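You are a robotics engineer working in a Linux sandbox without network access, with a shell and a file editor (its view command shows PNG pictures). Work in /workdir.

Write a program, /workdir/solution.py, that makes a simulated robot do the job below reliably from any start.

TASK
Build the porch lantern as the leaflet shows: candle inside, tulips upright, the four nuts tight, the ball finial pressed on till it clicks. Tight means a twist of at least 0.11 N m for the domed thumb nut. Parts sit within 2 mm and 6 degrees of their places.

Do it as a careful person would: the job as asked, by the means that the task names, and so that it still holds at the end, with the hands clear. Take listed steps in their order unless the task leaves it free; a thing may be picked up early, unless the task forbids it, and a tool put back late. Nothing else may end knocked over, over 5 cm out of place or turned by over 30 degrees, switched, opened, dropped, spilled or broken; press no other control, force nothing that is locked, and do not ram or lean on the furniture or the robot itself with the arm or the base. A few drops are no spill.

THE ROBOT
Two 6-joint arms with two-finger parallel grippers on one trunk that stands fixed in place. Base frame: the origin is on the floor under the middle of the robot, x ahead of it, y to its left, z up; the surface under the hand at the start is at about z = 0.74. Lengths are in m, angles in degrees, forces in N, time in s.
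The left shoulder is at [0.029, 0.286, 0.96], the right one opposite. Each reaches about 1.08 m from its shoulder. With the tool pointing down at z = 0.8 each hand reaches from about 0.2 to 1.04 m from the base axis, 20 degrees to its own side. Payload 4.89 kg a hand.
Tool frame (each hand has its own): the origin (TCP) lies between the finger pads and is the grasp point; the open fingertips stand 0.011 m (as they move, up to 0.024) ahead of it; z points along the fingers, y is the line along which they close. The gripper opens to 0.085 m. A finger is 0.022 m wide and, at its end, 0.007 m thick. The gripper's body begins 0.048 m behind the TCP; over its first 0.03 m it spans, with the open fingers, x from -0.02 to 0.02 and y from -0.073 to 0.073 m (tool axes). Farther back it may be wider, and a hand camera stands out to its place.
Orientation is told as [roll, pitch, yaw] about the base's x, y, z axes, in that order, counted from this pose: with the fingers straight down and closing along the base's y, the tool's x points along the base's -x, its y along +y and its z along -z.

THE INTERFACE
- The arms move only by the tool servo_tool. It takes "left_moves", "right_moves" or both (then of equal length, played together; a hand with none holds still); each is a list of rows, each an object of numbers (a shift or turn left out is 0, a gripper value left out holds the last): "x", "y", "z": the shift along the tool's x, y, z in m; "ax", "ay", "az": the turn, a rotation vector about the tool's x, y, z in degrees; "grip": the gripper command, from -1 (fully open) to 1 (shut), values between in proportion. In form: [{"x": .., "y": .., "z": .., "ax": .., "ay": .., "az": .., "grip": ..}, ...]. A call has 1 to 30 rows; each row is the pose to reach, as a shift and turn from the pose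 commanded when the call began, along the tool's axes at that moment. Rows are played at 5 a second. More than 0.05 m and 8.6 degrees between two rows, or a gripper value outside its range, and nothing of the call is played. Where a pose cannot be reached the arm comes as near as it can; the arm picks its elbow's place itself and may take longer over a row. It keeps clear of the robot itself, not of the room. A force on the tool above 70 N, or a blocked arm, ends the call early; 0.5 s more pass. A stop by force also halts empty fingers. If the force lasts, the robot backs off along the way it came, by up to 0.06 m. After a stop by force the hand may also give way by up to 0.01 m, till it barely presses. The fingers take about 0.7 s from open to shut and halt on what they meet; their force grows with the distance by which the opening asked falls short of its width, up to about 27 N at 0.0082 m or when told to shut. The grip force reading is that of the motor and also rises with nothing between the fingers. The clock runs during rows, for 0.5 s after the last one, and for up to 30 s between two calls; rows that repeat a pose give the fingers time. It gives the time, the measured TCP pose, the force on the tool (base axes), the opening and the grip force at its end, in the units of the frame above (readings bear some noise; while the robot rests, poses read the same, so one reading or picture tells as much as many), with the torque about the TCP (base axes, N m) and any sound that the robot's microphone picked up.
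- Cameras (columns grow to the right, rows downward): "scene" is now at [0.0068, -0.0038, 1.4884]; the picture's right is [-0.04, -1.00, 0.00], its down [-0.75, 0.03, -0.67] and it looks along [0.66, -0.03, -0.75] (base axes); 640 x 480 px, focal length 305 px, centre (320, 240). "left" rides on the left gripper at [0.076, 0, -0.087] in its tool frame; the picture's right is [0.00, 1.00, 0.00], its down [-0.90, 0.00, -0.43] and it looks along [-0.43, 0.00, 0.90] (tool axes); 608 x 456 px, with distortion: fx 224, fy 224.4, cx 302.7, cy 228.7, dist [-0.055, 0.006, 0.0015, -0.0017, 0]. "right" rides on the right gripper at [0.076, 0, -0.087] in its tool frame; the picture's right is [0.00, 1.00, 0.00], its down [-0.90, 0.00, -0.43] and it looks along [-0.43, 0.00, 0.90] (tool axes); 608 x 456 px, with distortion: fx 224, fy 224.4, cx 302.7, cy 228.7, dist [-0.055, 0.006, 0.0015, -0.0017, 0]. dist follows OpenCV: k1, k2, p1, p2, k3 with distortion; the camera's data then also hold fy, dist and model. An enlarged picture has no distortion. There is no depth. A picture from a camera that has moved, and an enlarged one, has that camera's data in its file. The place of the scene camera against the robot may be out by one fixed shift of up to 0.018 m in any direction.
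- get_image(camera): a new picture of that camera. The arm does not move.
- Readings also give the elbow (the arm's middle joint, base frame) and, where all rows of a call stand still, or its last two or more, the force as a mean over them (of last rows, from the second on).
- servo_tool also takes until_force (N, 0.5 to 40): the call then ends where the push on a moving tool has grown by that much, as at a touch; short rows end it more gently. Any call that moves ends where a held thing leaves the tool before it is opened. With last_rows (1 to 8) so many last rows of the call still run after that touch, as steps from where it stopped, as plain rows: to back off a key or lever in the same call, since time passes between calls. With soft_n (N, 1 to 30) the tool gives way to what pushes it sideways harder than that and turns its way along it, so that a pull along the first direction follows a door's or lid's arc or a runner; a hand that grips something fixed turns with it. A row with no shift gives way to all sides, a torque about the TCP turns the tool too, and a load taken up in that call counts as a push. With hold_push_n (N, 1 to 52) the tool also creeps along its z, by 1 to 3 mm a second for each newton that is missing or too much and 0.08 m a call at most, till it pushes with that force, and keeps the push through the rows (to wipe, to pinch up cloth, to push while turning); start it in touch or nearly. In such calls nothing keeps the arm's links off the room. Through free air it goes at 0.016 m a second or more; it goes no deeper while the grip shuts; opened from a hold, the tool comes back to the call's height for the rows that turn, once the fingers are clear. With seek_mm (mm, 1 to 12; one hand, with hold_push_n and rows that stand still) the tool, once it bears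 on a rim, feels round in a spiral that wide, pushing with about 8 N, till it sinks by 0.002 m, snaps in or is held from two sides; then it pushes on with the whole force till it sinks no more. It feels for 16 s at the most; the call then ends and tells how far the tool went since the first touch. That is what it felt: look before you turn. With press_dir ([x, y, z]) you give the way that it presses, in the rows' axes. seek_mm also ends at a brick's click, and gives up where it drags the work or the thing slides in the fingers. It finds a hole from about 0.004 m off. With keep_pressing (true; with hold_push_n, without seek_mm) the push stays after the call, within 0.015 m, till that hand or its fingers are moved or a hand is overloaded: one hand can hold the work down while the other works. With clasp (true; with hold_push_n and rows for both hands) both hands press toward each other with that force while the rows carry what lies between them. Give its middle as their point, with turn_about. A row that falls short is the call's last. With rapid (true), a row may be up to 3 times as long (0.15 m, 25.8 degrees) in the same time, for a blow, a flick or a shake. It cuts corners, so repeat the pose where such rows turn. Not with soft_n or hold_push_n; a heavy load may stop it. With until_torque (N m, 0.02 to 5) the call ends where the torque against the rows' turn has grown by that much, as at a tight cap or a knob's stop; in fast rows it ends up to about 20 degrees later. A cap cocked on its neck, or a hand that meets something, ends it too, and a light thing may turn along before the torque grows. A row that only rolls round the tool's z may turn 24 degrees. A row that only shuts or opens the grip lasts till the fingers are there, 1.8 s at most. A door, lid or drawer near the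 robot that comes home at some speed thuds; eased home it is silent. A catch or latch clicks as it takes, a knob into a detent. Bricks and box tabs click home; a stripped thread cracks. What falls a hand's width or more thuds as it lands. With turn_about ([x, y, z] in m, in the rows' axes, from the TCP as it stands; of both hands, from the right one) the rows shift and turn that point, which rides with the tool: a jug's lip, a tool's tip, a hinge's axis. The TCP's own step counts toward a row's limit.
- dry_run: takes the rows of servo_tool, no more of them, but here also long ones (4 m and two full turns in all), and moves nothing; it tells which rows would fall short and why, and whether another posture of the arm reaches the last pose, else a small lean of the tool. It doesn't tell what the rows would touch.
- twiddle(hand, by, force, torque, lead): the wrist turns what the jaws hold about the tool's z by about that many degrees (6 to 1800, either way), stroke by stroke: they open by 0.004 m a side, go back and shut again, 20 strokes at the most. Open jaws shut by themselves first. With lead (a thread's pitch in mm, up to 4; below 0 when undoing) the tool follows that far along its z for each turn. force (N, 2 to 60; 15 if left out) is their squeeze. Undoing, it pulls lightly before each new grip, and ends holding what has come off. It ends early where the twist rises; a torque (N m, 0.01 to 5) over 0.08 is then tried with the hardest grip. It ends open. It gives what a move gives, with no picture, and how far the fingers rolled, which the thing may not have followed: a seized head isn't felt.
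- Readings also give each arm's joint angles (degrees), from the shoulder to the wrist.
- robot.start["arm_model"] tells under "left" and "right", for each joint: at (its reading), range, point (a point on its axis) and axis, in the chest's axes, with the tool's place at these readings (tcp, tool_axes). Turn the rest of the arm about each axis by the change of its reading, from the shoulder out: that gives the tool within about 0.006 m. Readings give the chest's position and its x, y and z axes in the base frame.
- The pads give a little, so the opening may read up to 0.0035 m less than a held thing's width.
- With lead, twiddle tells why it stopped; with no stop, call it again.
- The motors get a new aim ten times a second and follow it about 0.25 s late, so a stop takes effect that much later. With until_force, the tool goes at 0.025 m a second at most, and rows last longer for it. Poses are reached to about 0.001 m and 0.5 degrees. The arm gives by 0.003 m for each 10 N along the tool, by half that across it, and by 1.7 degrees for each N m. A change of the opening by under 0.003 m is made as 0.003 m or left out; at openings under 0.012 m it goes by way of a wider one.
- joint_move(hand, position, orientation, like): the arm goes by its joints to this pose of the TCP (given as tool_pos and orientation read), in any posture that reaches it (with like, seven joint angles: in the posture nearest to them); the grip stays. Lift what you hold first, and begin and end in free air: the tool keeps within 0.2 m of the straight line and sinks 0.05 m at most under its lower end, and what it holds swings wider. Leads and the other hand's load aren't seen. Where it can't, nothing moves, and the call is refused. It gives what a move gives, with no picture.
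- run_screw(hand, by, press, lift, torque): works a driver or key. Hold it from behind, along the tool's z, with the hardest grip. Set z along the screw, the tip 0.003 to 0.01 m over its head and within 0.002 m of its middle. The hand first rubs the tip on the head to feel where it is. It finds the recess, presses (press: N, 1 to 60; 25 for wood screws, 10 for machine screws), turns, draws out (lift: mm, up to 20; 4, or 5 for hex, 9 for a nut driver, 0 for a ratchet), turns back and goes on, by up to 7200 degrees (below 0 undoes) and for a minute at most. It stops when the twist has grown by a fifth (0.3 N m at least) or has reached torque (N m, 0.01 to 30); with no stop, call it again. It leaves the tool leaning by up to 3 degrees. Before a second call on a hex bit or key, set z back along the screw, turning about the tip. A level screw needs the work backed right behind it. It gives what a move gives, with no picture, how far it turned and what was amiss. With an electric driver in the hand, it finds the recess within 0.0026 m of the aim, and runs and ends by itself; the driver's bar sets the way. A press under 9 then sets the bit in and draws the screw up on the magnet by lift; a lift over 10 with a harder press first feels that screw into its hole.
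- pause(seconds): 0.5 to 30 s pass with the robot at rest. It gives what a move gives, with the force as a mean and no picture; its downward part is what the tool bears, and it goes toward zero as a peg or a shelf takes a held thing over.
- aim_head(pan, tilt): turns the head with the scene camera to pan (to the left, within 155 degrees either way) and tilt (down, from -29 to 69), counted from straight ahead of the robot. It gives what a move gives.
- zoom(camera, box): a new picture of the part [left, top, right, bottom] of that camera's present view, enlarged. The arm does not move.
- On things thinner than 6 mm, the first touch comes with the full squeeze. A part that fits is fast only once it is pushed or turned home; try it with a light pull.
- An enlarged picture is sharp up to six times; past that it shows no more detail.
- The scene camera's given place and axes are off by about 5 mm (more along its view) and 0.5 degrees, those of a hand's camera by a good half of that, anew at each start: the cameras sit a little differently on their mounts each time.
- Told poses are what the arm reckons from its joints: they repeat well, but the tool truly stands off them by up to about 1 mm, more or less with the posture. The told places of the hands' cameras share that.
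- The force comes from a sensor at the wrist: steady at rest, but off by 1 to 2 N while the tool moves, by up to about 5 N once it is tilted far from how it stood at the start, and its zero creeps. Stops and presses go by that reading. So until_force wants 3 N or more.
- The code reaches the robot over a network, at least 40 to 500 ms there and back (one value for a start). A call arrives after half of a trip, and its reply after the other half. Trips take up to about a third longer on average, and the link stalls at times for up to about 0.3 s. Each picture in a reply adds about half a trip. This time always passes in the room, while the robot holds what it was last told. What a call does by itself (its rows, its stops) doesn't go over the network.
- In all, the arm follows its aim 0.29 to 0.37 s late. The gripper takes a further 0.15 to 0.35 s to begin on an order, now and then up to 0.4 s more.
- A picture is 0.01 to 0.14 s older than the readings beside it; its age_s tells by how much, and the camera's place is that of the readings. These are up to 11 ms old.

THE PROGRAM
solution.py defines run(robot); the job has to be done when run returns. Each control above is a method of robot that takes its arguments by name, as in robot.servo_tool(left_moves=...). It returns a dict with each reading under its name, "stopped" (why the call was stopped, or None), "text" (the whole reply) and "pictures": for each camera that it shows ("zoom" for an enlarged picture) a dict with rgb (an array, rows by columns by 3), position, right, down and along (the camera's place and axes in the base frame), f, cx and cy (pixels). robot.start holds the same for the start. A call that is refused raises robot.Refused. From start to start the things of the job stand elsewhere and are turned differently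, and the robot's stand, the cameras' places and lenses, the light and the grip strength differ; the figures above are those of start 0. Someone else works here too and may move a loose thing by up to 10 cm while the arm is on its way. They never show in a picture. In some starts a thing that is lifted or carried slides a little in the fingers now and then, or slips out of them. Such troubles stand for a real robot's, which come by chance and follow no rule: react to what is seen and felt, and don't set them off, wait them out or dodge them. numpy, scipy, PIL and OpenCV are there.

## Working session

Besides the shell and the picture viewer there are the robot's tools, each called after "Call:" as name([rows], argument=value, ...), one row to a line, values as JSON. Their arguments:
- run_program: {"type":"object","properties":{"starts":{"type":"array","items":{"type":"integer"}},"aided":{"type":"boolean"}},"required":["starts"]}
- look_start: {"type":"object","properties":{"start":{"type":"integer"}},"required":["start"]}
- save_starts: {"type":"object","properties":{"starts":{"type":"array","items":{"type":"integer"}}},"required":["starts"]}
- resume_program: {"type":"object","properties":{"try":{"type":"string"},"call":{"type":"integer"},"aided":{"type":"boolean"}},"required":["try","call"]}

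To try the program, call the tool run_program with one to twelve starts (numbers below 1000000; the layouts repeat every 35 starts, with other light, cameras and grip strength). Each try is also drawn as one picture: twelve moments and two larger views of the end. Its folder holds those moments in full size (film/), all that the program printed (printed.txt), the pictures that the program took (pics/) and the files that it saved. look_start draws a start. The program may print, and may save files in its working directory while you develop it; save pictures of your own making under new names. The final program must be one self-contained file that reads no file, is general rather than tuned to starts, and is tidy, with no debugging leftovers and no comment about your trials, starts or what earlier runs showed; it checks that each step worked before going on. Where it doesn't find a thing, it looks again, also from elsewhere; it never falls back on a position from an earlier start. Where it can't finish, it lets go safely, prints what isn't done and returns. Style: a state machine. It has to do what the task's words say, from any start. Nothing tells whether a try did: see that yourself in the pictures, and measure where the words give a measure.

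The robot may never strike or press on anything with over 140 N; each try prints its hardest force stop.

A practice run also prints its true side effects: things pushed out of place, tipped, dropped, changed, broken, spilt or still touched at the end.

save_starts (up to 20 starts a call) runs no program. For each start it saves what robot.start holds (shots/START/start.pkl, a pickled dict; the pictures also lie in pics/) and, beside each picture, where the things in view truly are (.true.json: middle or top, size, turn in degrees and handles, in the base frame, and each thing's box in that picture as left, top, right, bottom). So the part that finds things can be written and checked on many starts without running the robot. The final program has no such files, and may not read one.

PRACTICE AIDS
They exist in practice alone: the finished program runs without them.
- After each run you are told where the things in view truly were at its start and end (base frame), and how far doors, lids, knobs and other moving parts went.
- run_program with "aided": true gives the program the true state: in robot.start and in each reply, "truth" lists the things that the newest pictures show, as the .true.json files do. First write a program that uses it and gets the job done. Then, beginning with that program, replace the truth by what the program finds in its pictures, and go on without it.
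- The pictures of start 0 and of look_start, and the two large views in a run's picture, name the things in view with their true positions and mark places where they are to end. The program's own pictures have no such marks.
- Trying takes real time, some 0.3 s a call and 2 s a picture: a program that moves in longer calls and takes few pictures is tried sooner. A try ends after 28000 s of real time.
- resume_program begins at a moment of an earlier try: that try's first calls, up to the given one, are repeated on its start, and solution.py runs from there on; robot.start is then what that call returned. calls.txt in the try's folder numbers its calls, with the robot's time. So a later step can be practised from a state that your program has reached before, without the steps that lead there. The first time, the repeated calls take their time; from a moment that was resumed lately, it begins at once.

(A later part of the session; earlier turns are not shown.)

View /workdir/tmp/m.png

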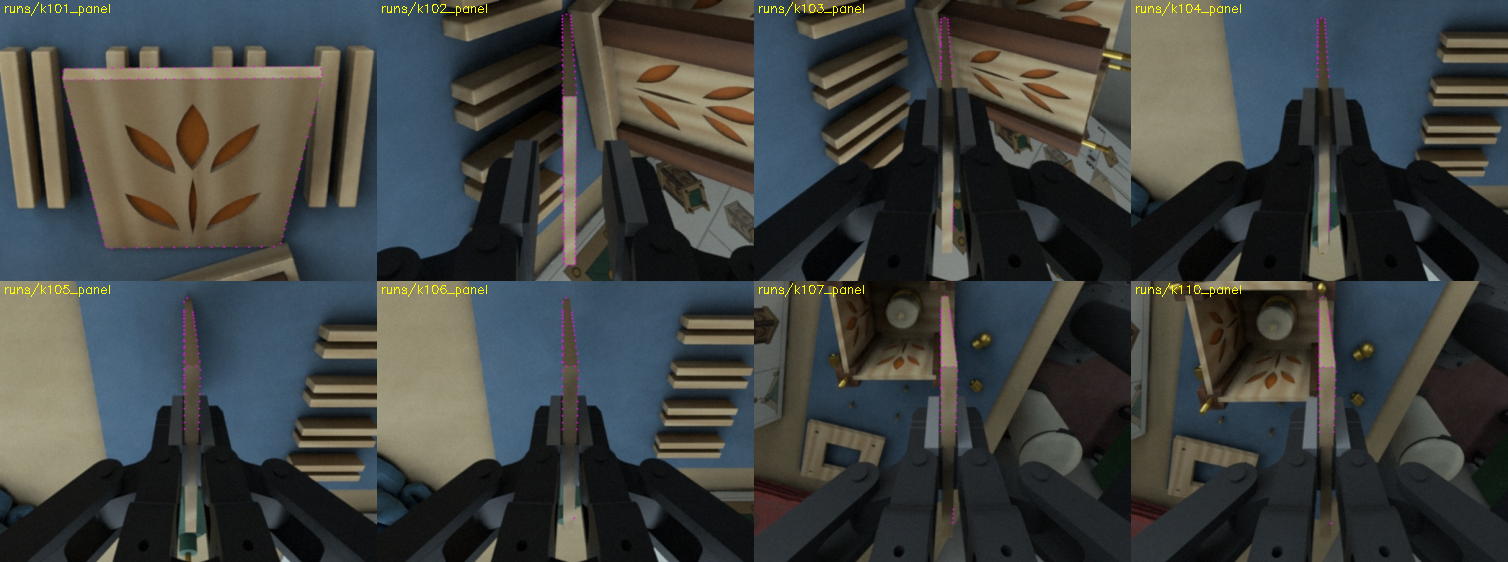

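```bash
cd /workdir && ls && wc -l src/* && python3 tidy.py
```

```text
build.sh
dev
ed.py
mont.py
multi.py
pics
res.sh
runs
shots
solution.py
src
start0
tidy.py
tmp
tr.py
tr2.py
    15 src/0_head.py
   158 src/a_geometry.py
   230 src/b_shapes.py
   379 src/c_vision.py
   357 src/d_arm.py
   469 src/e_bench.py
   228 src/f_station.py
   377 src/g_plan.py
   518 src/h_job.py
  2731 total
undefined []
unused ['run', '__init__', '_']
unused attrs set()
unused in pinches {'floor'}
2709 lines; long: [397, 1949]
```

```bash
cd /workdir; cat tidy.py; cat multi.py; cat dev/s4.py
```

```text
"joins src into the final solution.py without the development notes"
import glob,re,ast,builtins,collections
parts=[open(f).read().strip('\n') for f in sorted(glob.glob('/workdir/src/*.py'))]
s='\n\n\n'.join(parts)+'\n'
s=''.join(l for l in s.splitlines(True) if not re.match(r'\s*(note|keep)\(',l))
s=s.replace('def log(text):\n    print(text)\n\n\n','')
s=re.sub(r'(?<![\w.])log\(','print(',s)
open('/workdir/solution.py','w').write(s)
tree=ast.parse(s)
loads=collections.Counter(n.id for n in ast.walk(tree) if isinstance(n,ast.Name) and isinstance(n.ctx,ast.Load))
attrs=collections.Counter(n.attr for n in ast.walk(tree) if isinstance(n,ast.Attribute) and isinstance(n.ctx,ast.Load))
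stores={n.id for n in ast.walk(tree) if isinstance(n,ast.Name) and isinstance(n.ctx,ast.Store)}
stores|={n.name for n in ast.walk(tree) if isinstance(n,(ast.FunctionDef,ast.ClassDef))}|{n.arg for n in ast.walk(tree) if isinstance(n,ast.arg)}
stores|={(a.asname or a.name) for n in ast.walk(tree) if isinstance(n,(ast.Import,ast.ImportFrom)) for a in n.names}|{n.name for n in ast.walk(tree) if isinstance(n,ast.ExceptHandler) and n.name}
print('undefined',[n for n in loads if n not in stores and not hasattr(builtins,n)])
print('unused',[n for n in stores if not loads[n] and not attrs[n]])
print('unused attrs',{n.attr for n in ast.walk(tree) if isinstance(n,ast.Attribute) and isinstance(n.ctx,ast.Store) and not attrs[n.attr]})
for f in ast.walk(tree):
    if isinstance(f,ast.FunctionDef):
        l={n.id for n in ast.walk(f) if isinstance(n,ast.Name) and isinstance(n.ctx,ast.Load)}
        st={n.id for n in ast.walk(f) if isinstance(n,ast.Name) and isinstance(n.ctx,ast.Store)}|{n.arg for n in ast.walk(f) if isinstance(n,ast.arg)}
        if st-l-{'_','self'}: print('unused in',f.name,st-l-{'_','self'})
print(len(s.splitlines()),'lines; long:',[i+1 for i,l in enumerate(s.splitlines()) if len(l)>120])
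"multi.py driver ckfile[:flat] ...: dev build that resumes from any of the checkpoints"
import sys,base64,zlib,os,subprocess
exec(open('/workdir/dev/off.py').read())
d={}
for a in sys.argv[2:]:
    f,_,flat=a.partition(':'); t=float(load(f)[0].station.readings['time'])
    d[t]=(base64.b64encode(zlib.compress(open(f,'rb').read(),9)).decode(),eval(flat) if flat else None)
open('/workdir/tmp/ck.py','w').write('CKPTS=%r\n'%d); print(list(d))
subprocess.run(['./build.sh','dev/devlib.py','tmp/ck.py',sys.argv[1]])
"""resumes from one of several checkpoints; may lay a panel across the racks"""
_carry=Job.carry; _ST={'flat':None}
def carry(self):
    if _ST['flat'] is not None:
        heading,shift=_ST['flat']; _ST['flat']=None; arm=self.arm; b=self.bench
        mid=np.mean([T[:3,3] for s,T in b.fixtures if s is PANEL_RACK],axis=0)+np.r_[shift,0]
        for tilt,spin,heading in itertools.product((55,45),(90,-90),(heading,heading+180)):
            goal=shifted(resting(PANEL,tilt,heading,spin,31),mid)@inverse(arm.held.T)
            if self.station.try_travel(arm,goal): break
        else: print('no lay')
        arm.play([arm.T]*3,40); arm.play(arm.line(moved(arm.T,z=-40),20)); arm.play([arm.T]*3,0)
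        print('LAID'); raise Trouble('injected drop')
    return _carry(self)
Job.carry=carry
def run(robot):
    t=robot.start['time']; key=min(CKPTS,key=lambda k:abs(k-t)); ck,_ST['flat']=CKPTS[key]
    def patch(job): job.setbacks=0
    job=drive(robot,ckpt=ck,patch=patch,until=lambda job,state:job.setbacks>5 or job.hunts>0)
    out=job.station.arms[0].call('get_image',camera='scene'); print([(t['centre'],t['tilt']) for t in out.get('truth',[]) if 'panel' in t['name']])
```

```bash
cd /workdir && cat src/g_plan.py
```

```text
# ---------------------------------------------------------------- grips and places

SEAT = PLATE - RECESS
POST_TOP = SEAT + POST_LENGTH
DECK = POST_TOP + FRAME_THICKNESS
BACK = 50.0         # the last, straight stretch of the way to a part
POKE_GAP = 18.0     # from a part to the middle of the fingers that come down to push it


@dataclass(eq=False)
class Slot:
    shape: Shape
    T: np.ndarray       # the part's seat in the base's frame
    entry: float        # how far over its seat the part first meets the lantern
    sunk: float = 2.5   # a part that gets down to this height has found its place


def leaflet_order():
    """The steps of the leaflet; each is a list of places that may be filled in any order."""
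    all_round = lambda shape, T, *depths: [Slot(shape, level(0, 0, 0, 90 * k) @ T, *depths) for k in range(4)]
    return [[Slot(HOLDER, level(0, 0, SEAT), RECESS, 1.6)],
            [Slot(CANDLE, level(0, 0, SEAT + 2.8), 15)],
            all_round(POST, level(50, 50, SEAT), ROD_TOP - SEAT, 1.6),
            all_round(PANEL, level(0, 50, PLATE), POST_TOP - PLATE, 7.0),
            [Slot(FRAME, level(0, 0, POST_TOP), ROD_TOP - POST_TOP)],
            all_round(NUT, level(50, 50, DECK), ROD_TOP - DECK, 7.5),
            [Slot(ROOF, level(0, 0, DECK - 8), 8, 3.5)],
            [Slot(FINIAL, level(0, 0, DECK - 8 + 53.2), 9.0, 7.0)]]


@dataclass
class Hold:
    """Where the fingers take a kind of part."""
    width: float
    gape: float         # the opening on the way in and out
    height: float       # where the fingers' middle line crosses the part's axis
    depth: float        # how far the fingertips reach past that point
    least_depth: float
    leans: tuple = (0, 15, 30)      # of the fingers to the part's axis, for fitting it; above 0 the camera is low
    aside: tuple = (0,)


HOLDS = {HOLDER: Hold(43.8, 60, 14, 8, 2), CANDLE: Hold(38, 54, 36, 14, 3, (0, 15)),
         POST: Hold(22.2, 36, 104, 20, 1.5, (0, 15, 30, -15, -30)),
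         PANEL: Hold(5.2, 20, 100, 20, 8, (0, 15, 30, 45, -15, -30)),
         FRAME: Hold(35, 50, 10, 16, 5, (0,), (49.5, -49.5)), NUT: Hold(16.2, 27, 10, 7, 0.5, (0,)),
         ROOF: Hold(17.9, 32, 50, 9, 4), FINIAL: Hold(21, 32, 18.5, 9, 3.5)}


@dataclass
class Grip:
    T: np.ndarray       # the tool's pose in the part's frame
    width: float        # 0 if the fingers stay shut, to push the part
    gape: float
    give: float = 0.0   # how much narrower the part may get by turning between the fingers
    square: "Grip" = None       # what the grip becomes when the fingers have tipped the part up, in line with them


def grips(thing, floor, *leans):
    """Ways to take a part as it rests, with the fingertips just off the floor."""
    hold, round_grip = HOLDS[thing.shape], thing.shape.spin == 0 or thing.shape is ROOF
    any_side = thing.head_down or (round_grip and thing.tilt < 45)
    spins = range(0, 360, 15 if any_side else 180 if thing.shape is PANEL else 90)
    out = []
    for lean, spin, aside in itertools.product(leans, spins, hold.aside):
        axes = upright(spin) @ turn(Y, -lean)
        across, closing, along = (thing.T[:3, :3] @ axes)[2]
        if along > -0.35 or abs(closing) > 0.45:
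            continue
        height, cosine, sine = hold.height, np.cos(np.radians(lean)), abs(np.sin(np.radians(lean)))
        for _ in range(2):
            centre = turn(Z, spin) @ (0, aside, height)
            room = apply(thing.T, centre)[2] - floor - 1.0 - 11 * abs(across) - (hold.width / 2 + 7) * abs(closing)
            depth = min(hold.depth - (11 * sine if thing.shape is ROOF else 0), room / -along)
            if abs(lean) < 75 and thing.shape is not FRAME:
                height = max(hold.height, 1.0 + depth * cosine + 11 * sine)
        if depth >= hold.least_depth:
            out.append(Grip(pose(centre + (depth - fingertip(hold.width)) * axes[:, 2], axes), hold.width, hold.gape))
    return out


def end_grips(thing, floor):
    """Ways to take a small lying part by its two ends."""
    out, length = [], 2 * thing.shape.middle[2]
    ways = ((0, 0), (20, 0), (-20, 0), (38, 0), (-38, 0), (0, 6), (0, -6))
    for (lean, aside), side in itertools.product(ways, (-90, 90)):
        axes = upright(thing.heading + side) @ turn(Y, -lean)
        depth = (thing.middle[2] - floor - 1.0 - 11 * abs(axes[2, 0])) / -axes[2, 2]
        T = pose(thing.middle + axes @ (aside, 0, depth - fingertip(length)), axes)
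        if depth >= 2.0:
            out.append(Grip(inverse(thing.T) @ T, length, length + 13))
    return out


def nips(thing, floor):
    """Ways to catch a small part with the very ends of the fingers: too weak to carry it, enough to draw it."""
    out, hold, lying = [], HOLDS[thing.shape], 45 < thing.tilt < 135
    by_ends, by_sides = (thing.middle, 2 * thing.shape.middle[2]), (apply(thing.T, hold.height * Z), hold.width)
    for side, lean in itertools.product(range(0, 360, 90 if lying else 30), (0, 18, -18, 33, -33)):
        point, width = by_ends if lying and side % 180 else by_sides
        axes = upright(thing.heading + side) @ turn(Y, lean)
        corner = axes @ (-9.5 * np.sign(round(axes[2, 0], 3)), 0, fingertip(width))
        height = floor + 1.0 + 1.5 * abs(axes[2, 0])
        if height < point[2]:
            out.append(Grip(inverse(thing.T) @ pose((*point[:2], height) - corner, axes), width, width + 11))
    return out


def squeezes(thing, floor):
    """Ways to shut the fingers on a small part however it lies, so that it turns square to them."""
    out, corners = [], apply(thing.T, thing.shape.corners) - thing.middle
    for yaw, lean, aside in itertools.product(range(0, 360, 10), (0, 20, -20), (0, 3.5, -3.5, 7, -7)):
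        axes = upright(yaw) @ turn(Y, lean)
        low, high = np.sort(corners @ axes[:, 1])[[0, -1]]
        middle, width = thing.middle + axes @ (aside, (low + high) / 2, 0), high - low
        depth = (middle[2] - floor - 1.3 - 11 * abs(axes[2, 0])) / -axes[2, 2]
        if depth > 2.5:
            T = pose(middle + (depth - fingertip(width)) * axes[:, 2], axes)
            out.append(Grip(inverse(thing.T) @ T, width, width + 9, max(width - HOLDS[thing.shape].width, 0)))
    return out


def pinches(thing, floor):
    """Ways to take a panel by any edge or corner; where it lies flat, with the fingers slanting down at it."""
    out, hold = [], HOLDS[PANEL]
    places = [(0, aside) for aside in (0, 0.5, -0.5, 0.8, -0.8)] + [(45, 0), (-45, 0), (45, 1), (-45, -1), (22, 1), (-22, -1)]
    for edge, (lean, aside), spin in itertools.product(range(0, 360, 90), places, (0, 180)):
        rim = PANEL.middle + np.ptp(PANEL.corners, axis=0) / 2 * (turn(Y, edge) @ (aside, 0, 1))
        axes = turn(Y, edge + lean) @ upright(spin)
        square = Grip(pose(rim + (hold.depth - fingertip(hold.width)) * axes[:, 2], axes), hold.width, hold.gape)
        _, closing, along = (thing.T[:3, :3] @ axes)[2]
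        out += [square] * bool(along < -0.3)
        for slant in (12, 24, 32, 40, 48) if abs(closing) > 0.8 and (aside or not lean) else ():
            slanted, depth = axes @ turn(X, slant * np.sign(closing)), 15 if lean else 11
            gape = hold.width + 6 + depth * np.tan(np.radians(slant))
            middle = rim + depth / 2 * axes[:, 2] + slanted @ (0, 1.5 * np.sign(closing), depth / 2 - fingertip(gape))
            if (thing.T[:3, :3] @ slanted)[2, 2] < -0.3:
                out.append(Grip(pose(middle, slanted), hold.width, gape, square=square))
    return out


def tipping(thing, grip):
    """The poses of a panel, and of the tool, while the lower finger tips it up about its far edge."""
    far = PANEL.corners[np.argmax(PANEL.corners @ grip.square.T[:3, 2])]
    tools = [blend(grip.T, grip.square.T, share) for share in np.linspace(0, 1, 9)[1:]]
    turned = [(thing.T @ grip.T)[:3, :3] @ tool[:3, :3].T for tool in tools]
    parts = [pose(apply(thing.T, far) - axes @ far, axes) for axes in turned]
    return parts, [part @ tool for part, tool in zip(parts, tools)]


def askew(grip):
    """How far the fingers are from coming straight down on the part's top."""
    return angle_between((grip.square or grip).T[:3, 2], -Z)


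def pokes(thing, floor, way):
    """Ways to set the shut fingers down behind a small part, to push it along a way."""
    out, heading = [], math.degrees(math.atan2(way[1], way[0]))
    behind = thing.middle - (POKE_GAP + ((thing.middle - apply(thing.T, thing.shape.corners)) @ way).max()) * way
    for yaw, lean, aside in itertools.product((0, 90, 180, 270), (0, 25, -25, 40, -40), (0, 4, -4)):
        axes = turn(way, lean) @ upright(heading + yaw)
        lowest = floor + 1.5 + 11 * abs(axes[2, 0]) + 7.5 * abs(axes[2, 1])
        for height in (lowest, thing.middle[2] + 3.5)[:1 if lean else 2]:
            tip = np.r_[(behind + aside * cross(Z, way))[:2], height]
            if lowest <= height < thing.middle[2] + 4:
                out.append(Grip(inverse(thing.T) @ pose(tip - fingertip(0) * axes[:, 2], axes), 0, 0))
    return out


def sliding(arm, start, ways):
    """Those of the ways to grip a standing panel to which the parted fingers can slide from a pose."""
    follows = lambda T: T[:3, 1] @ start[:3, 1] > 0 and all(arm.links(P) for P in arm.line(T, 30, start))
    return lambda thing, *how: [grip for grip in ways(thing, *how) if follows(thing.T @ grip.T)]


def spun(shape, T, step=15):
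    """All the poses that put a part in the same place."""
    return [T @ level(0, 0, 0, spin) for spin in range(0, 360, shape.spin or step)]


@dataclass
class Plan:
    arm: Arm
    thing: Thing
    grip: Grip
    goal: np.ndarray        # the part's pose when it is let go
    slot: Slot = None       # None if the part is only moved, to be taken anew
    worth: float = 0.0
    drawn: bool = False     # whether it stays just over the bench all the way


class Planner:
    """Chooses the arm, the grip and the way to put a part, so that nothing is touched."""

    def __init__(self, station, thing, things=None):
        self.station, self.bench, self.thing, self.hold = station, station.bench, thing, HOLDS[thing.shape]
        things, room = things or self.bench.things(thing), self.bench.room()
        self.things, self.room = Bodies(things), Bodies(room)
        idle = {station.other(arm): arm.parts(arm.home) for arm in station.arms}
        self.idle = {arm: Bodies(parts) for arm, parts in idle.items()}
        self.all = {arm: Bodies(things + room + parts) for arm, parts in idle.items()}

    def ease(self, arm, grip, part, back=0.0):
        """How well a hand keeps clear at the part, on its way there and while it lifts the part; None if it doesn't."""
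        T, bottom = part @ grip.T, Thing(self.thing.shape, part).bottom
        hand = lambda P, sweep=None: Bodies(arm.hand(P, grip.gape), sweep)
        if hand(T).clearance(self.room, 0.3, 0.3) < 0.3 or hand(T).clearance(self.things, 1.0, 1.0) < 1.0:
            return None
        rise, raised = max(self.bench.skyline() + 16 - bottom, 30) * Z, shifted(T, 6 * Z)
        space = hand(raised, rise).clearance(self.things, 10.0, 2.0)
        if back and T[2, 2] > -0.999:
            space = hand(raised, -back * T[:3, 2]).clearance(self.things, space, 2.0)
            space = hand(moved(T, z=-back), rise).clearance(self.things, space, 2.0)
        if space < 2.0:
            return None
        for P in [T, shifted(T, rise), shifted(T, 0.35 * rise)] + [moved(T, z=-back)] * bool(back):
            links = arm.links(P)
            if links is None or arm.shuns(P) or Bodies(links + [(WRIST, P)]).clearance(self.all[arm], 16, 16) < 16:
                return None
            if hand(P).clearance(self.idle[arm], 16, 16) < 16:
                return None
        roll, reach = abs(arm.chain.solve(T)[0][5]), norm((T[:3, 3] - arm.chain.points[0])[:2])
        across = max(0.0, arm.sign * (self.bench.mat[1, 3] - T[1, 3]))
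        return space - roll / 120 - reach / 200 - across / 50

    def takes(self, arms, ways, *leans, at=None):
        """Those of the ways to grip the part that are clear, with their worth, the best first."""
        thing, out, top = self.thing if at is None else Thing(self.thing.shape, at), [], self.bench.mat[2, 3]
        for floor in sorted(set(self.bench.floor(thing.middle + circle(25, 0, count=8)))) + [top + PLATE + 1]:
            if floor <= top or (not out and (thing.bottom > top + 14 or 10 < thing.tilt < 87)):
                for arm, grip in itertools.product(arms, ways(thing, floor, *leans)):
                    ease = self.ease(arm, grip, thing.T, BACK)
                    if ease is not None:
                        out.append((ease + (top - floor) / 8 - grip.give, arm, grip))
        return sorted(out, key=lambda take: -take[0])

    def puts(self, arm, grip, goals):
        """The part's goal poses that are clear for a grip, with their worth, the best first."""
        eases = [(self.ease(arm, grip, goal), goal) for goal in goals]
        return sorted((put for put in eases if put[0] is not None), key=lambda put: -put[0])

    def fitting(self, arms, slot, ways=grips, at=None):
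        """A plan that takes the part straight to its slot."""
        if at is None and self.thing.tilt > 40:
            return None
        best = None
        for lean in self.hold.leans:
            plans = []
            for ease, arm, grip in self.takes(arms, ways, lean, at=at):
                if len(plans) < 8 and (slot.shape.spin or all(plan.arm is not arm for plan in plans)):
                    for more, goal in self.puts(arm, grip, spun(slot.shape, self.bench.base @ slot.T))[:1]:
                        plans.append(Plan(arm, self.thing, grip, goal, slot, ease + more - abs(lean) / 3))
            best = max(filter(None, plans + [best]), key=lambda plan: plan.worth, default=None)
            if best and best.worth > 5:
                break
        return best

    def raising_leans(self):
        """The leans with which a lying part can be stood up, the best first."""
        return (-65, -72) if self.thing.shape is ROOF else (-55, -62, 40, -48, -68, 33)

    def setting_down(self, arm, grip, tilt, slot=None):
        """A pose on a free spot of the mat in which a held part can be left, and taken again for its next move."""
        shape, arms, makeshift = self.thing.shape, self.station.arms, None
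        fingertips = Bodies([(fingers(round(grip.gape)), resting(shape, tilt, 0) @ grip.T)]).low[:, 2].min()
        lift = np.clip(1 - fingertips, 0, 5) if tilt and shape in SMALL else 0.0
        next_lean = tilt if shape is FINIAL and tilt > 100 else self.raising_leans()[0] if tilt else 0
        for spot in self.bench.free_spots(self.thing, tilt):
            rests = [shifted(resting(shape, tilt, heading, lift=lift), spot) for heading in range(0, 360, 30)]
            for ease, goal in self.puts(arm, grip, rests):
                again = self.takes(arms, grips, next_lean, at=goal)
                if again and again[0][0] > 0:
                    if tilt or slot is None or self.fitting(arms, slot, at=goal):
                        return ease, goal
                    makeshift = makeshift or (ease, goal)
                    break
        return makeshift

    def standing(self, arm, grip, slot):
        """A pose in which a held panel stands on an edge on a free spot, to be gripped nearer to its top."""
        tilt = min((0, 90, -90, 180), key=lambda tilt: (resting(PANEL, tilt, 0) @ grip.T)[2, 2] + abs(tilt) / 900)
        better = lambda *how: [other for other in pinches(*how) if askew(other) < askew(grip) - 40]
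        for spot in self.bench.free_spots(self.thing, tilt):
            rests = [shifted(resting(PANEL, tilt, heading), spot) for heading in range(0, 360, 30)]
            for ease, goal in self.puts(arm, grip, rests)[:3]:
                ways = sliding(arm, goal @ grip.T, better if tilt else grips)
                if self.takes([arm], ways, at=goal) if tilt else self.fitting([arm], slot, ways, goal):
                    return ease, goal
        return None

    def righting(self, arms, slot, ways=pinches):
        """A plan that takes a fallen panel by a free edge, and stands it up as near to upright as that allows."""
        cost = lambda ease, arm, grip: askew(grip) / 10 + grip.gape / 2 + 10 * bool(grip.square) - ease
        seat = self.bench.base @ slot.T
        arms = [arm for arm in arms if self.takes([arm], grips, *self.hold.leans, at=seat)]
        for ease, arm, grip in sorted(self.takes(arms, ways), key=lambda take: cost(*take))[:12]:
            if not grip.square or self.puts(arm, grip.square, tipping(self.thing, grip)[0][-1:]):
                put = self.standing(arm, grip.square or grip, slot)
                if put:
                    return Plan(arm, self.thing, grip, put[1], None, ease + put[0] - 100)
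        return None

    def moves(self):
        """The leans with which the part may be taken to be moved, each with the tilt that it is then left in."""
        if self.thing.tilt < 40:
            return [((0, 15, -15, 30, -30), 0.0)]
        lying = LYING.get(self.thing.shape, 90.0)
        moves = [((lean,), 0.0) for lean in self.raising_leans()]
        moves += [((lean, -lean), lying) for lean in (90, 75, 105, 120, 135)]
        moves += [((lean, -lean), lean - 45) for lean in (150, 165, 180) if self.thing.head_down]
        return moves + [((), lying)] * (self.thing.shape in SMALL)

    def is_shut_in(self, at=None):
        return not any(self.takes(self.station.arms, grips, *leans, at=at) for leans, _ in self.moves())

    def staging(self, arms, slot):
        """A plan that stands the part up on a free spot or, where it is too cramped for that, moves it there."""
        for rank, (leans, tilt) in enumerate(self.moves()):
            for ease, arm, grip in self.takes(arms, grips if leans else end_grips, *leans)[:4]:
                put = self.setting_down(arm, grip, tilt, slot)
                if put:
                    return Plan(arm, self.thing, grip, put[1], None, ease + put[0] - 100 - 3 * rank)
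        return None

    def escapes(self, distances):
        """Shifts along the bench that bring a small part to where there is more room, the best first."""
        thing, bench = self.thing, self.bench
        ways = np.concatenate([circle(1, 0) @ bench.mat[:3, :3].T, circle(1, 0, count=4) @ bench.base[:3, :3].T])
        shifts = np.concatenate([distance * ways for distance in distances])
        shifts = shifts[np.argsort(-bench.room_at(thing.middle + shifts, thing))]
        body = lambda sweep: Bodies([(thing.shape.solids, thing.T)], sweep).clearance(self.things, 1.0)
        return [shift for shift in shifts if thing.shape in SMALL and body(shift) > body(None) - 1][:20]

    def can_slide(self, arm, grip, start, shift):
        """Whether the hand keeps clear while it takes the part along the bench."""
        hand = Bodies(arm.hand(start @ grip.T, grip.width), shift)
        return hand.clearance(self.things, 0.5) >= 0.5 and hand.clearance(self.room, 0.2) >= 0.2 \
            and bool(self.puts(arm, grip, [shifted(start, shift)]))

    def clears_edge(self, arm, grip, margin):
        """Whether the fingers keep a margin to the mat's edge as they come down beside it."""
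        hand = Bodies(arm.hand(shifted(self.thing.T @ grip.T, margin * Z), grip.gape))
        return hand.clearance(self.room, margin) >= margin

    def draws(self, arms):
        """Plans that draw a small part along the bench or up onto the mat, one for each way, the safest first."""
        thing, floor = self.thing, self.bench.floor
        shifts = dict(enumerate(self.escapes((20, 35, 55))))
        for margin, ways in itertools.product((1.5, 0) if shifts else (), (nips, squeezes)):
            takes = [take for take in self.takes(arms, ways) if self.clears_edge(*take[1:], margin)]
            for (k, shift), (ease, arm, grip) in itertools.product(list(shifts.items()), takes[:24]):
                start = shifted(thing.T, (floor(thing.middle + shift) - floor(thing.middle)) * Z)
                if k in shifts and start[2, 3] >= thing.T[2, 3] and self.can_slide(arm, grip, start, shift):
                    yield Plan(arm, thing, grip, shifted(start, shifts.pop(k)), None, ease - 200, True)

    def freeing(self, arms):
        """A plan that draws a small part to where the fingers can get round it."""
        return next((plan for plan in self.draws(arms) if not self.is_shut_in(plan.goal)), None)

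    def pushing(self, arms):
        """A plan that pushes a small part out of a place where it can't even be drawn from."""
        thing, floor = self.thing, self.bench.floor
        for shift in self.escapes((45, 70, 95)):
            inland = apply(inverse(self.bench.mat), thing.middle + shift)[0] > -MAT_HALF[0] + 30 or shift[0] > 0
            if inland and floor(thing.middle + shift) == floor(thing.middle):
                for ease, arm, grip in self.takes(arms, pokes, unit(shift)):
                    if self.can_slide(arm, grip, thing.T, shift):
                        return Plan(arm, thing, grip, shifted(thing.T, shift), None, ease - 300, True)
        return None

    def plan(self, arms, slot=None):
        plan = slot and self.fitting(arms, slot)
        plan = plan or (self.righting(arms, slot) if self.thing.shape is PANEL else self.staging(arms, slot))
        if plan is None and self.thing.shape is POST and self.thing.tilt > 60:
            self.thing.T = end_over_end(POST, self.thing.T)
            plan = self.staging(arms, slot)
        return plan or self.freeing(arms) or next(self.draws(arms), None) or self.pushing(arms)
```

```bash
cd /workdir && sed -n 1,270p src/h_job.py
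```

```text
# ---------------------------------------------------------------- the job

TOUCH, FIRM = 4.0, 10.0     # N
PRESS = 32.0                # N, the most that the finial is pressed with
PITCH = 0.8                 # of the rods' thread
TIGHT, SNUG, AMPLE = 0.11, 0.13, 0.15       # N m: the twist that a nut needs, the one aimed at, and the most tried
SETBACKS = 12               # that are put up with for one place of the lantern
FEELERS = np.array([(0, 0), (0, 0), (1, 0), (-1, 0), (0, 1), (0, -1), (1.8, 0), (-1.8, 0)])     # in the tool's x, y


class Job:
    """The state machine. Each state is a method that returns the next one, or None at the end."""

    def __init__(self, robot):
        self.station = Station(robot)
        self.bench = self.station.bench
        self.steps = leaflet_order()
        self.slot = self.plan = None
        self.views = []         # close pictures of the part that is about to be taken
        self.approaches = 0     # times that it lay otherwise than the fingers had come for it
        self.clearings = 0      # times that a part was moved away from the lantern before its turn
        self.setbacks = 0       # troubles since a part was last fitted
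        self.misses = 0         # times that the held part has missed its place
        self.hunts = 0          # searches since a part was last lost or fitted
        self.proud = 0.0        # how far over its seat the part at hand was last seen
        self.fast = False       # whether the nut at hand is tight, or the finial has clicked

    def advance(self, state):
        try:
            return state()
        except (Trouble, ArithmeticError, LookupError, ValueError, cv2.error) as trouble:
            log(f"{state.__name__}: {trouble}")
            note("" if isinstance(trouble, Trouble) else "EXCEPTION " + traceback.format_exc())
            self.setbacks += 1
            if state in (self.abort, self.finish):
                return self.report
            return self.abort if self.setbacks > SETBACKS + 3 else self.recover

    @property
    def arm(self):
        return self.plan.arm

    @property
    def held(self):
        """The part in the hand, where it is now."""
        return Thing(self.arm.held.shape, self.arm.T @ self.arm.held.T)

    def survey(self):
        self.station.find_mat()
        self.station.survey()
        return self.choose

    def choose(self):
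        """Picks the next place to fill, and a part that is handy for it and least needed for the others."""
        self.steps = [step for step in self.steps if step]
        if not self.steps or self.setbacks > SETBACKS:
            return self.finish
        self.slot = max(self.steps[0], key=lambda slot: (self.bench.base @ slot.T)[0, 3])
        things = [thing for thing in self.bench.loose if thing.shape is self.slot.shape]
        if self.bench.lost or not things:
            return self.hunt
        if self.clearing():
            return self.locate
        arms, planners = self.station.arms, [Planner(self.station, thing) for thing in things]
        plans = list(filter(None, (planner.plan(arms, self.slot) for planner in planners)))
        if not plans:
            self.station.unbar()
            self.bench.lose(things[0])
            self.plan = None
            raise Trouble(f"no way to take a {self.slot.shape.name}")
        uses = {planner.thing: sum(bool(planner.fitting(arms, slot)) for slot in self.steps[0] if slot is not self.slot)
                for planner in planners}
        leaning = [plan for plan in plans if plan.thing.shape is PANEL and plan.thing.tilt > 5]
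        self.plan, self.misses = max(leaning or plans, key=lambda plan: plan.worth - 10 * uses[plan.thing]), 0
        return self.locate

    def clearing(self):
        """Plans to move a small part that the lantern would shut in as it grows; tells whether there is one."""
        station, bench = self.station, self.bench
        for thing in bench.near_lantern() if self.slot.shape not in SMALL and self.clearings < 8 else ():
            if Planner(station, thing, bench.foreseen()).is_shut_in():
                planner = Planner(station, thing)
                self.plan = planner.staging(station.arms, None) or planner.freeing(station.arms)
                if self.plan:
                    self.clearings += 1
                    return True
        return False

    def hunt(self):
        """Looks for missing parts: round where they were last seen, and then all over the bench."""
        station, bench = self.station, self.bench
        if bench.lost:
            spot = bench.lost.pop().middle * (1, 1, 0) + bench.mat[2, 3] * Z
            views = station.overviews(spot, 190, (0, 110 * np.sign(spot[1] - bench.base[1, 3])))
            places = lambda shape: bench.around(spot, 150, step_for(shape))
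        else:
            self.hunts += 1
            if self.hunts > 4:
                return self.finish
            yaw = (0, 100, -100, 50)[self.hunts - 1]
            views = [view for x, y in itertools.product((-90, 90), (-330, -110, 110, 330))
                     for view in station.overviews(apply(bench.mat, (x, y, 0)), 170, (yaw,))]
            places = lambda shape: bench.everywhere(step_for(shape), 120)
        bench.verify(views)
        for shape in KIT:
            bench.search(views, shape, places(shape), True, PLAUSIBLE if shape in SMALL or self.hunts > 2 else SURE)
        bench.lost = [thing for thing in bench.lost if bench.missing(thing.shape)]
        return self.choose

    def locate(self):
        """Measures the part from above, with the hand that is to take it."""
        station, arm, thing = self.station, self.station.employ(self.arm), self.plan.thing
        yaw = yaw_of(thing.T @ self.plan.grip.T) + 180 - yaw_of(self.bench.mat)
        self.views, self.approaches = station.peer(arm, thing, yaw), 0
        if self.views:
            station.measure(self.views, thing)
        return self.approach

    def approach(self):
        """Brings the fingers just before the part and measures it again; if it lies otherwise, they come anew."""
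        station, arm, thing = self.station, self.arm, self.plan.thing
        plan = Planner(station, thing).plan([arm], self.slot if self.slot.shape is thing.shape else None)
        if plan is None:
            raise Trouble(f"no way to take the {thing.shape.name}")
        self.plan, planned, take = plan, thing.T, thing.T @ plan.grip.T
        note("plan", "fit" if plan.slot else "stage", desc(plan.grip.T), desc(take), plan.worth)
        arm.set_opening(plan.grip.gape)
        station.travel(arm, moved(take, z=-BACK))
        self.views = station.measure(self.views[-2:] + [arm.look(around(thing, 10))], thing)
        if not thing.shape.spin:
            thing.T = pose(thing.T[:3, 3], swing(planned[:3, 2], thing.T[:3, 2]) @ planned[:3, :3])
        distance, angle = gap(take, thing.T @ plan.grip.T)
        if distance < 5 and angle < 12:
            return self.grasp
        self.approaches += 1
        if self.approaches == 3:
            raise Trouble(f"the {thing.shape.name} keeps shifting")
        return self.approach

    def grasp(self):
        arm, thing, grip = self.arm, self.plan.thing, self.plan.grip
        take = thing.T @ grip.T
        arm.settle(moved(take, z=-BACK), 0.8)
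        near = moved(take, z=-4)
        touched = arm.play(arm.line(near, 4.5) + arm.line(take, 1.5, near) + [take], until_force=TOUCH)
        note("met" if touched else "free", desc(inverse(take) @ arm.T))
        if touched and gap(arm.T, take)[0] > 2.5:
            arm.barred.append(take)
            raise Trouble(f"the fingers met something on the way to the {thing.shape.name}")
        if not grip.width:
            return self.push
        if grip.square:
            parts, tools = tipping(thing, grip)
            arm.follow(tools + tools[-1:])
            thing.T, self.plan.grip = parts[-1], grip.square
        arm.shut_on(grip.width)
        note("grasp", arm.read("grip_force"), arm.opening, grip.width, arm.force, desc(inverse(take) @ arm.T))
        self.take_over()
        return self.draw if self.plan.drawn else self.lift

    def take_over(self):
        """Makes sure that the fingers hold the part, and counts it as held from now on."""
        arm, thing = self.arm, self.plan.thing
        if not self.gripping():
            raise Trouble(f"the fingers missed the {thing.shape.name}")
        self.bench.loose.remove(thing)
        arm.taken = inverse(arm.T) @ thing.T
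        arm.held = Thing(thing.shape, arm.taken)

    def draw(self):
        """Draws the gripped part along the bench, to where there is more room round it."""
        shift = (self.plan.goal - self.held.T)[:3, 3]
        self.arm.go(shifted(self.arm.T, (shift[2] + 1) * Z), 4)
        self.arm.go(shifted(self.arm.T, shift * (1, 1, 0)), 4)
        return self.leave

    def push(self):
        """Pushes the part along the bench with the shut fingers, and then looks where it has rolled."""
        arm, thing = self.arm, self.plan.thing
        arm.play(arm.line(shifted(arm.T, (self.plan.goal - thing.T)[:3, 3] * (1, 1, 0)), 4), until_force=TOUCH)
        arm.rise(50)
        thing.T = self.plan.goal
        self.bench.lose(thing)
        self.setbacks += 1
        return self.choose

    def lift(self):
        self.arm.go(shifted(self.arm.T, 30 * Z), 10)
        self.station.measure_held(self.arm)
        if self.has_slid() and (self.plan.slot or self.arm.held.shape is not PANEL):
            return self.put_back
        return self.carry if self.plan.slot else self.set_down

    def put_back(self):
        """Lowers a part that has slid far down in the fingers to where it was, to take it anew."""
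        arm, was = self.arm, self.plan.thing.T
        drop = self.held.T[2, 3] - was[2, 3]
        arm.play(arm.line(shifted(arm.T, -(drop + 5) * Z), 1.2), until_force=TOUCH)
        if self.held.T[2, 3] > was[2, 3] + 12:
            arm.go(shifted(arm.T, 20 * Z), 10)
            return self.carry if self.plan.slot else self.set_down
        self.plan.goal = was
        return self.leave

    def gripping(self):
        return -3.5 - self.plan.grip.give < self.arm.opening - self.plan.grip.width < 2.5

    def has_slid(self):
        """Whether the part has slid or swung so far in the fingers that it is worth taking it anew."""
        distance, angle = gap(inverse(self.arm.taken), self.plan.grip.T)
        return (distance > 8 or angle * self.arm.held.shape.radius > 160) and self.setbacks < SETBACKS / 2

    def planner(self):
        """A planner for the part in the hand, and the grip that it now has."""
        grip = self.plan.grip
        return Planner(self.station, self.held), Grip(inverse(self.arm.held.T), grip.width, grip.gape)

    def carry(self):
        (planner, grip), slot = self.planner(), self.slot
        puts = planner.puts(self.arm, grip, spun(slot.shape, self.bench.base @ slot.T))
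        if not puts:
            raise Trouble(f"no way to put the {slot.shape.name}")
        self.plan.goal = inverse(self.bench.base) @ puts[0][1]
        clear = self.bench.skyline() - (self.bench.base @ slot.T)[2, 3]
        if not self.station.try_travel(self.arm, self.over_seat(clear + 28)):
            self.station.travel(self.arm, self.over_seat(clear + 15))
        return self.align

    def over_seat(self, height):
        """The tool pose that has the held part at a height over its seat."""
        feeler = self.arm.T[:3, :2] @ FEELERS[self.misses % len(FEELERS)] * (1, 1, 0)
        return shifted(self.bench.base @ self.plan.goal, height * Z + feeler) @ inverse(self.arm.held.T)

    def height(self):
        return float(self.held.T[2, 3] - (self.bench.base @ self.slot.T)[2, 3])

    def align(self):
        """Looks at the part and its place together, until the part hangs right over it."""
        arm, slot = self.arm, self.slot
        for _ in range(5):
            self.station.measure_both(arm, slot.T[:3, 3] + slot.entry * Z)
            if slot.shape is PANEL and self.has_slid():
                return self.set_aside
            goal, over = self.over_seat(slot.entry + 5), self.height() - slot.entry
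            aside, angle = norm((self.held.T - goal @ arm.held.T)[:2, 3]), gap(arm.T, goal)[1]
            note("align", aside, angle, over)
            if over > 50:
                arm.settle(self.over_seat(self.height()), 1.5)
                arm.go(self.over_seat(slot.entry + 25), 12)
                continue
            if over < 3:
                arm.go(shifted(arm.T, (6 - over) * Z))
            arm.settle(goal, 0.4)
            if aside < 2.5 and angle < 1.5:
                return self.insert
        raise Trouble(f"the {slot.shape.name} could not be lined up")

    def lower(self, force, *stretches):
        """Lowers the held part through (height over its seat, step) till it meets a force; tells whether it did."""
        poses, start = [], self.arm.T
        for height, step in stretches:
            if self.over_seat(height)[2, 3] < start[2, 3]:
                poses += self.arm.line(self.over_seat(height), step, start)
                start = poses[-1]
        stop = self.arm.play(poses + [start], until_force=force)
        note("lower", bool(stop), round(self.height(), 2), self.arm.force, self.arm.read("torque"))
        return bool(stop)

    def insert(self):
        """Feels the part into its place; if it lands on a rim, it goes up again to be lined up anew."""
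```

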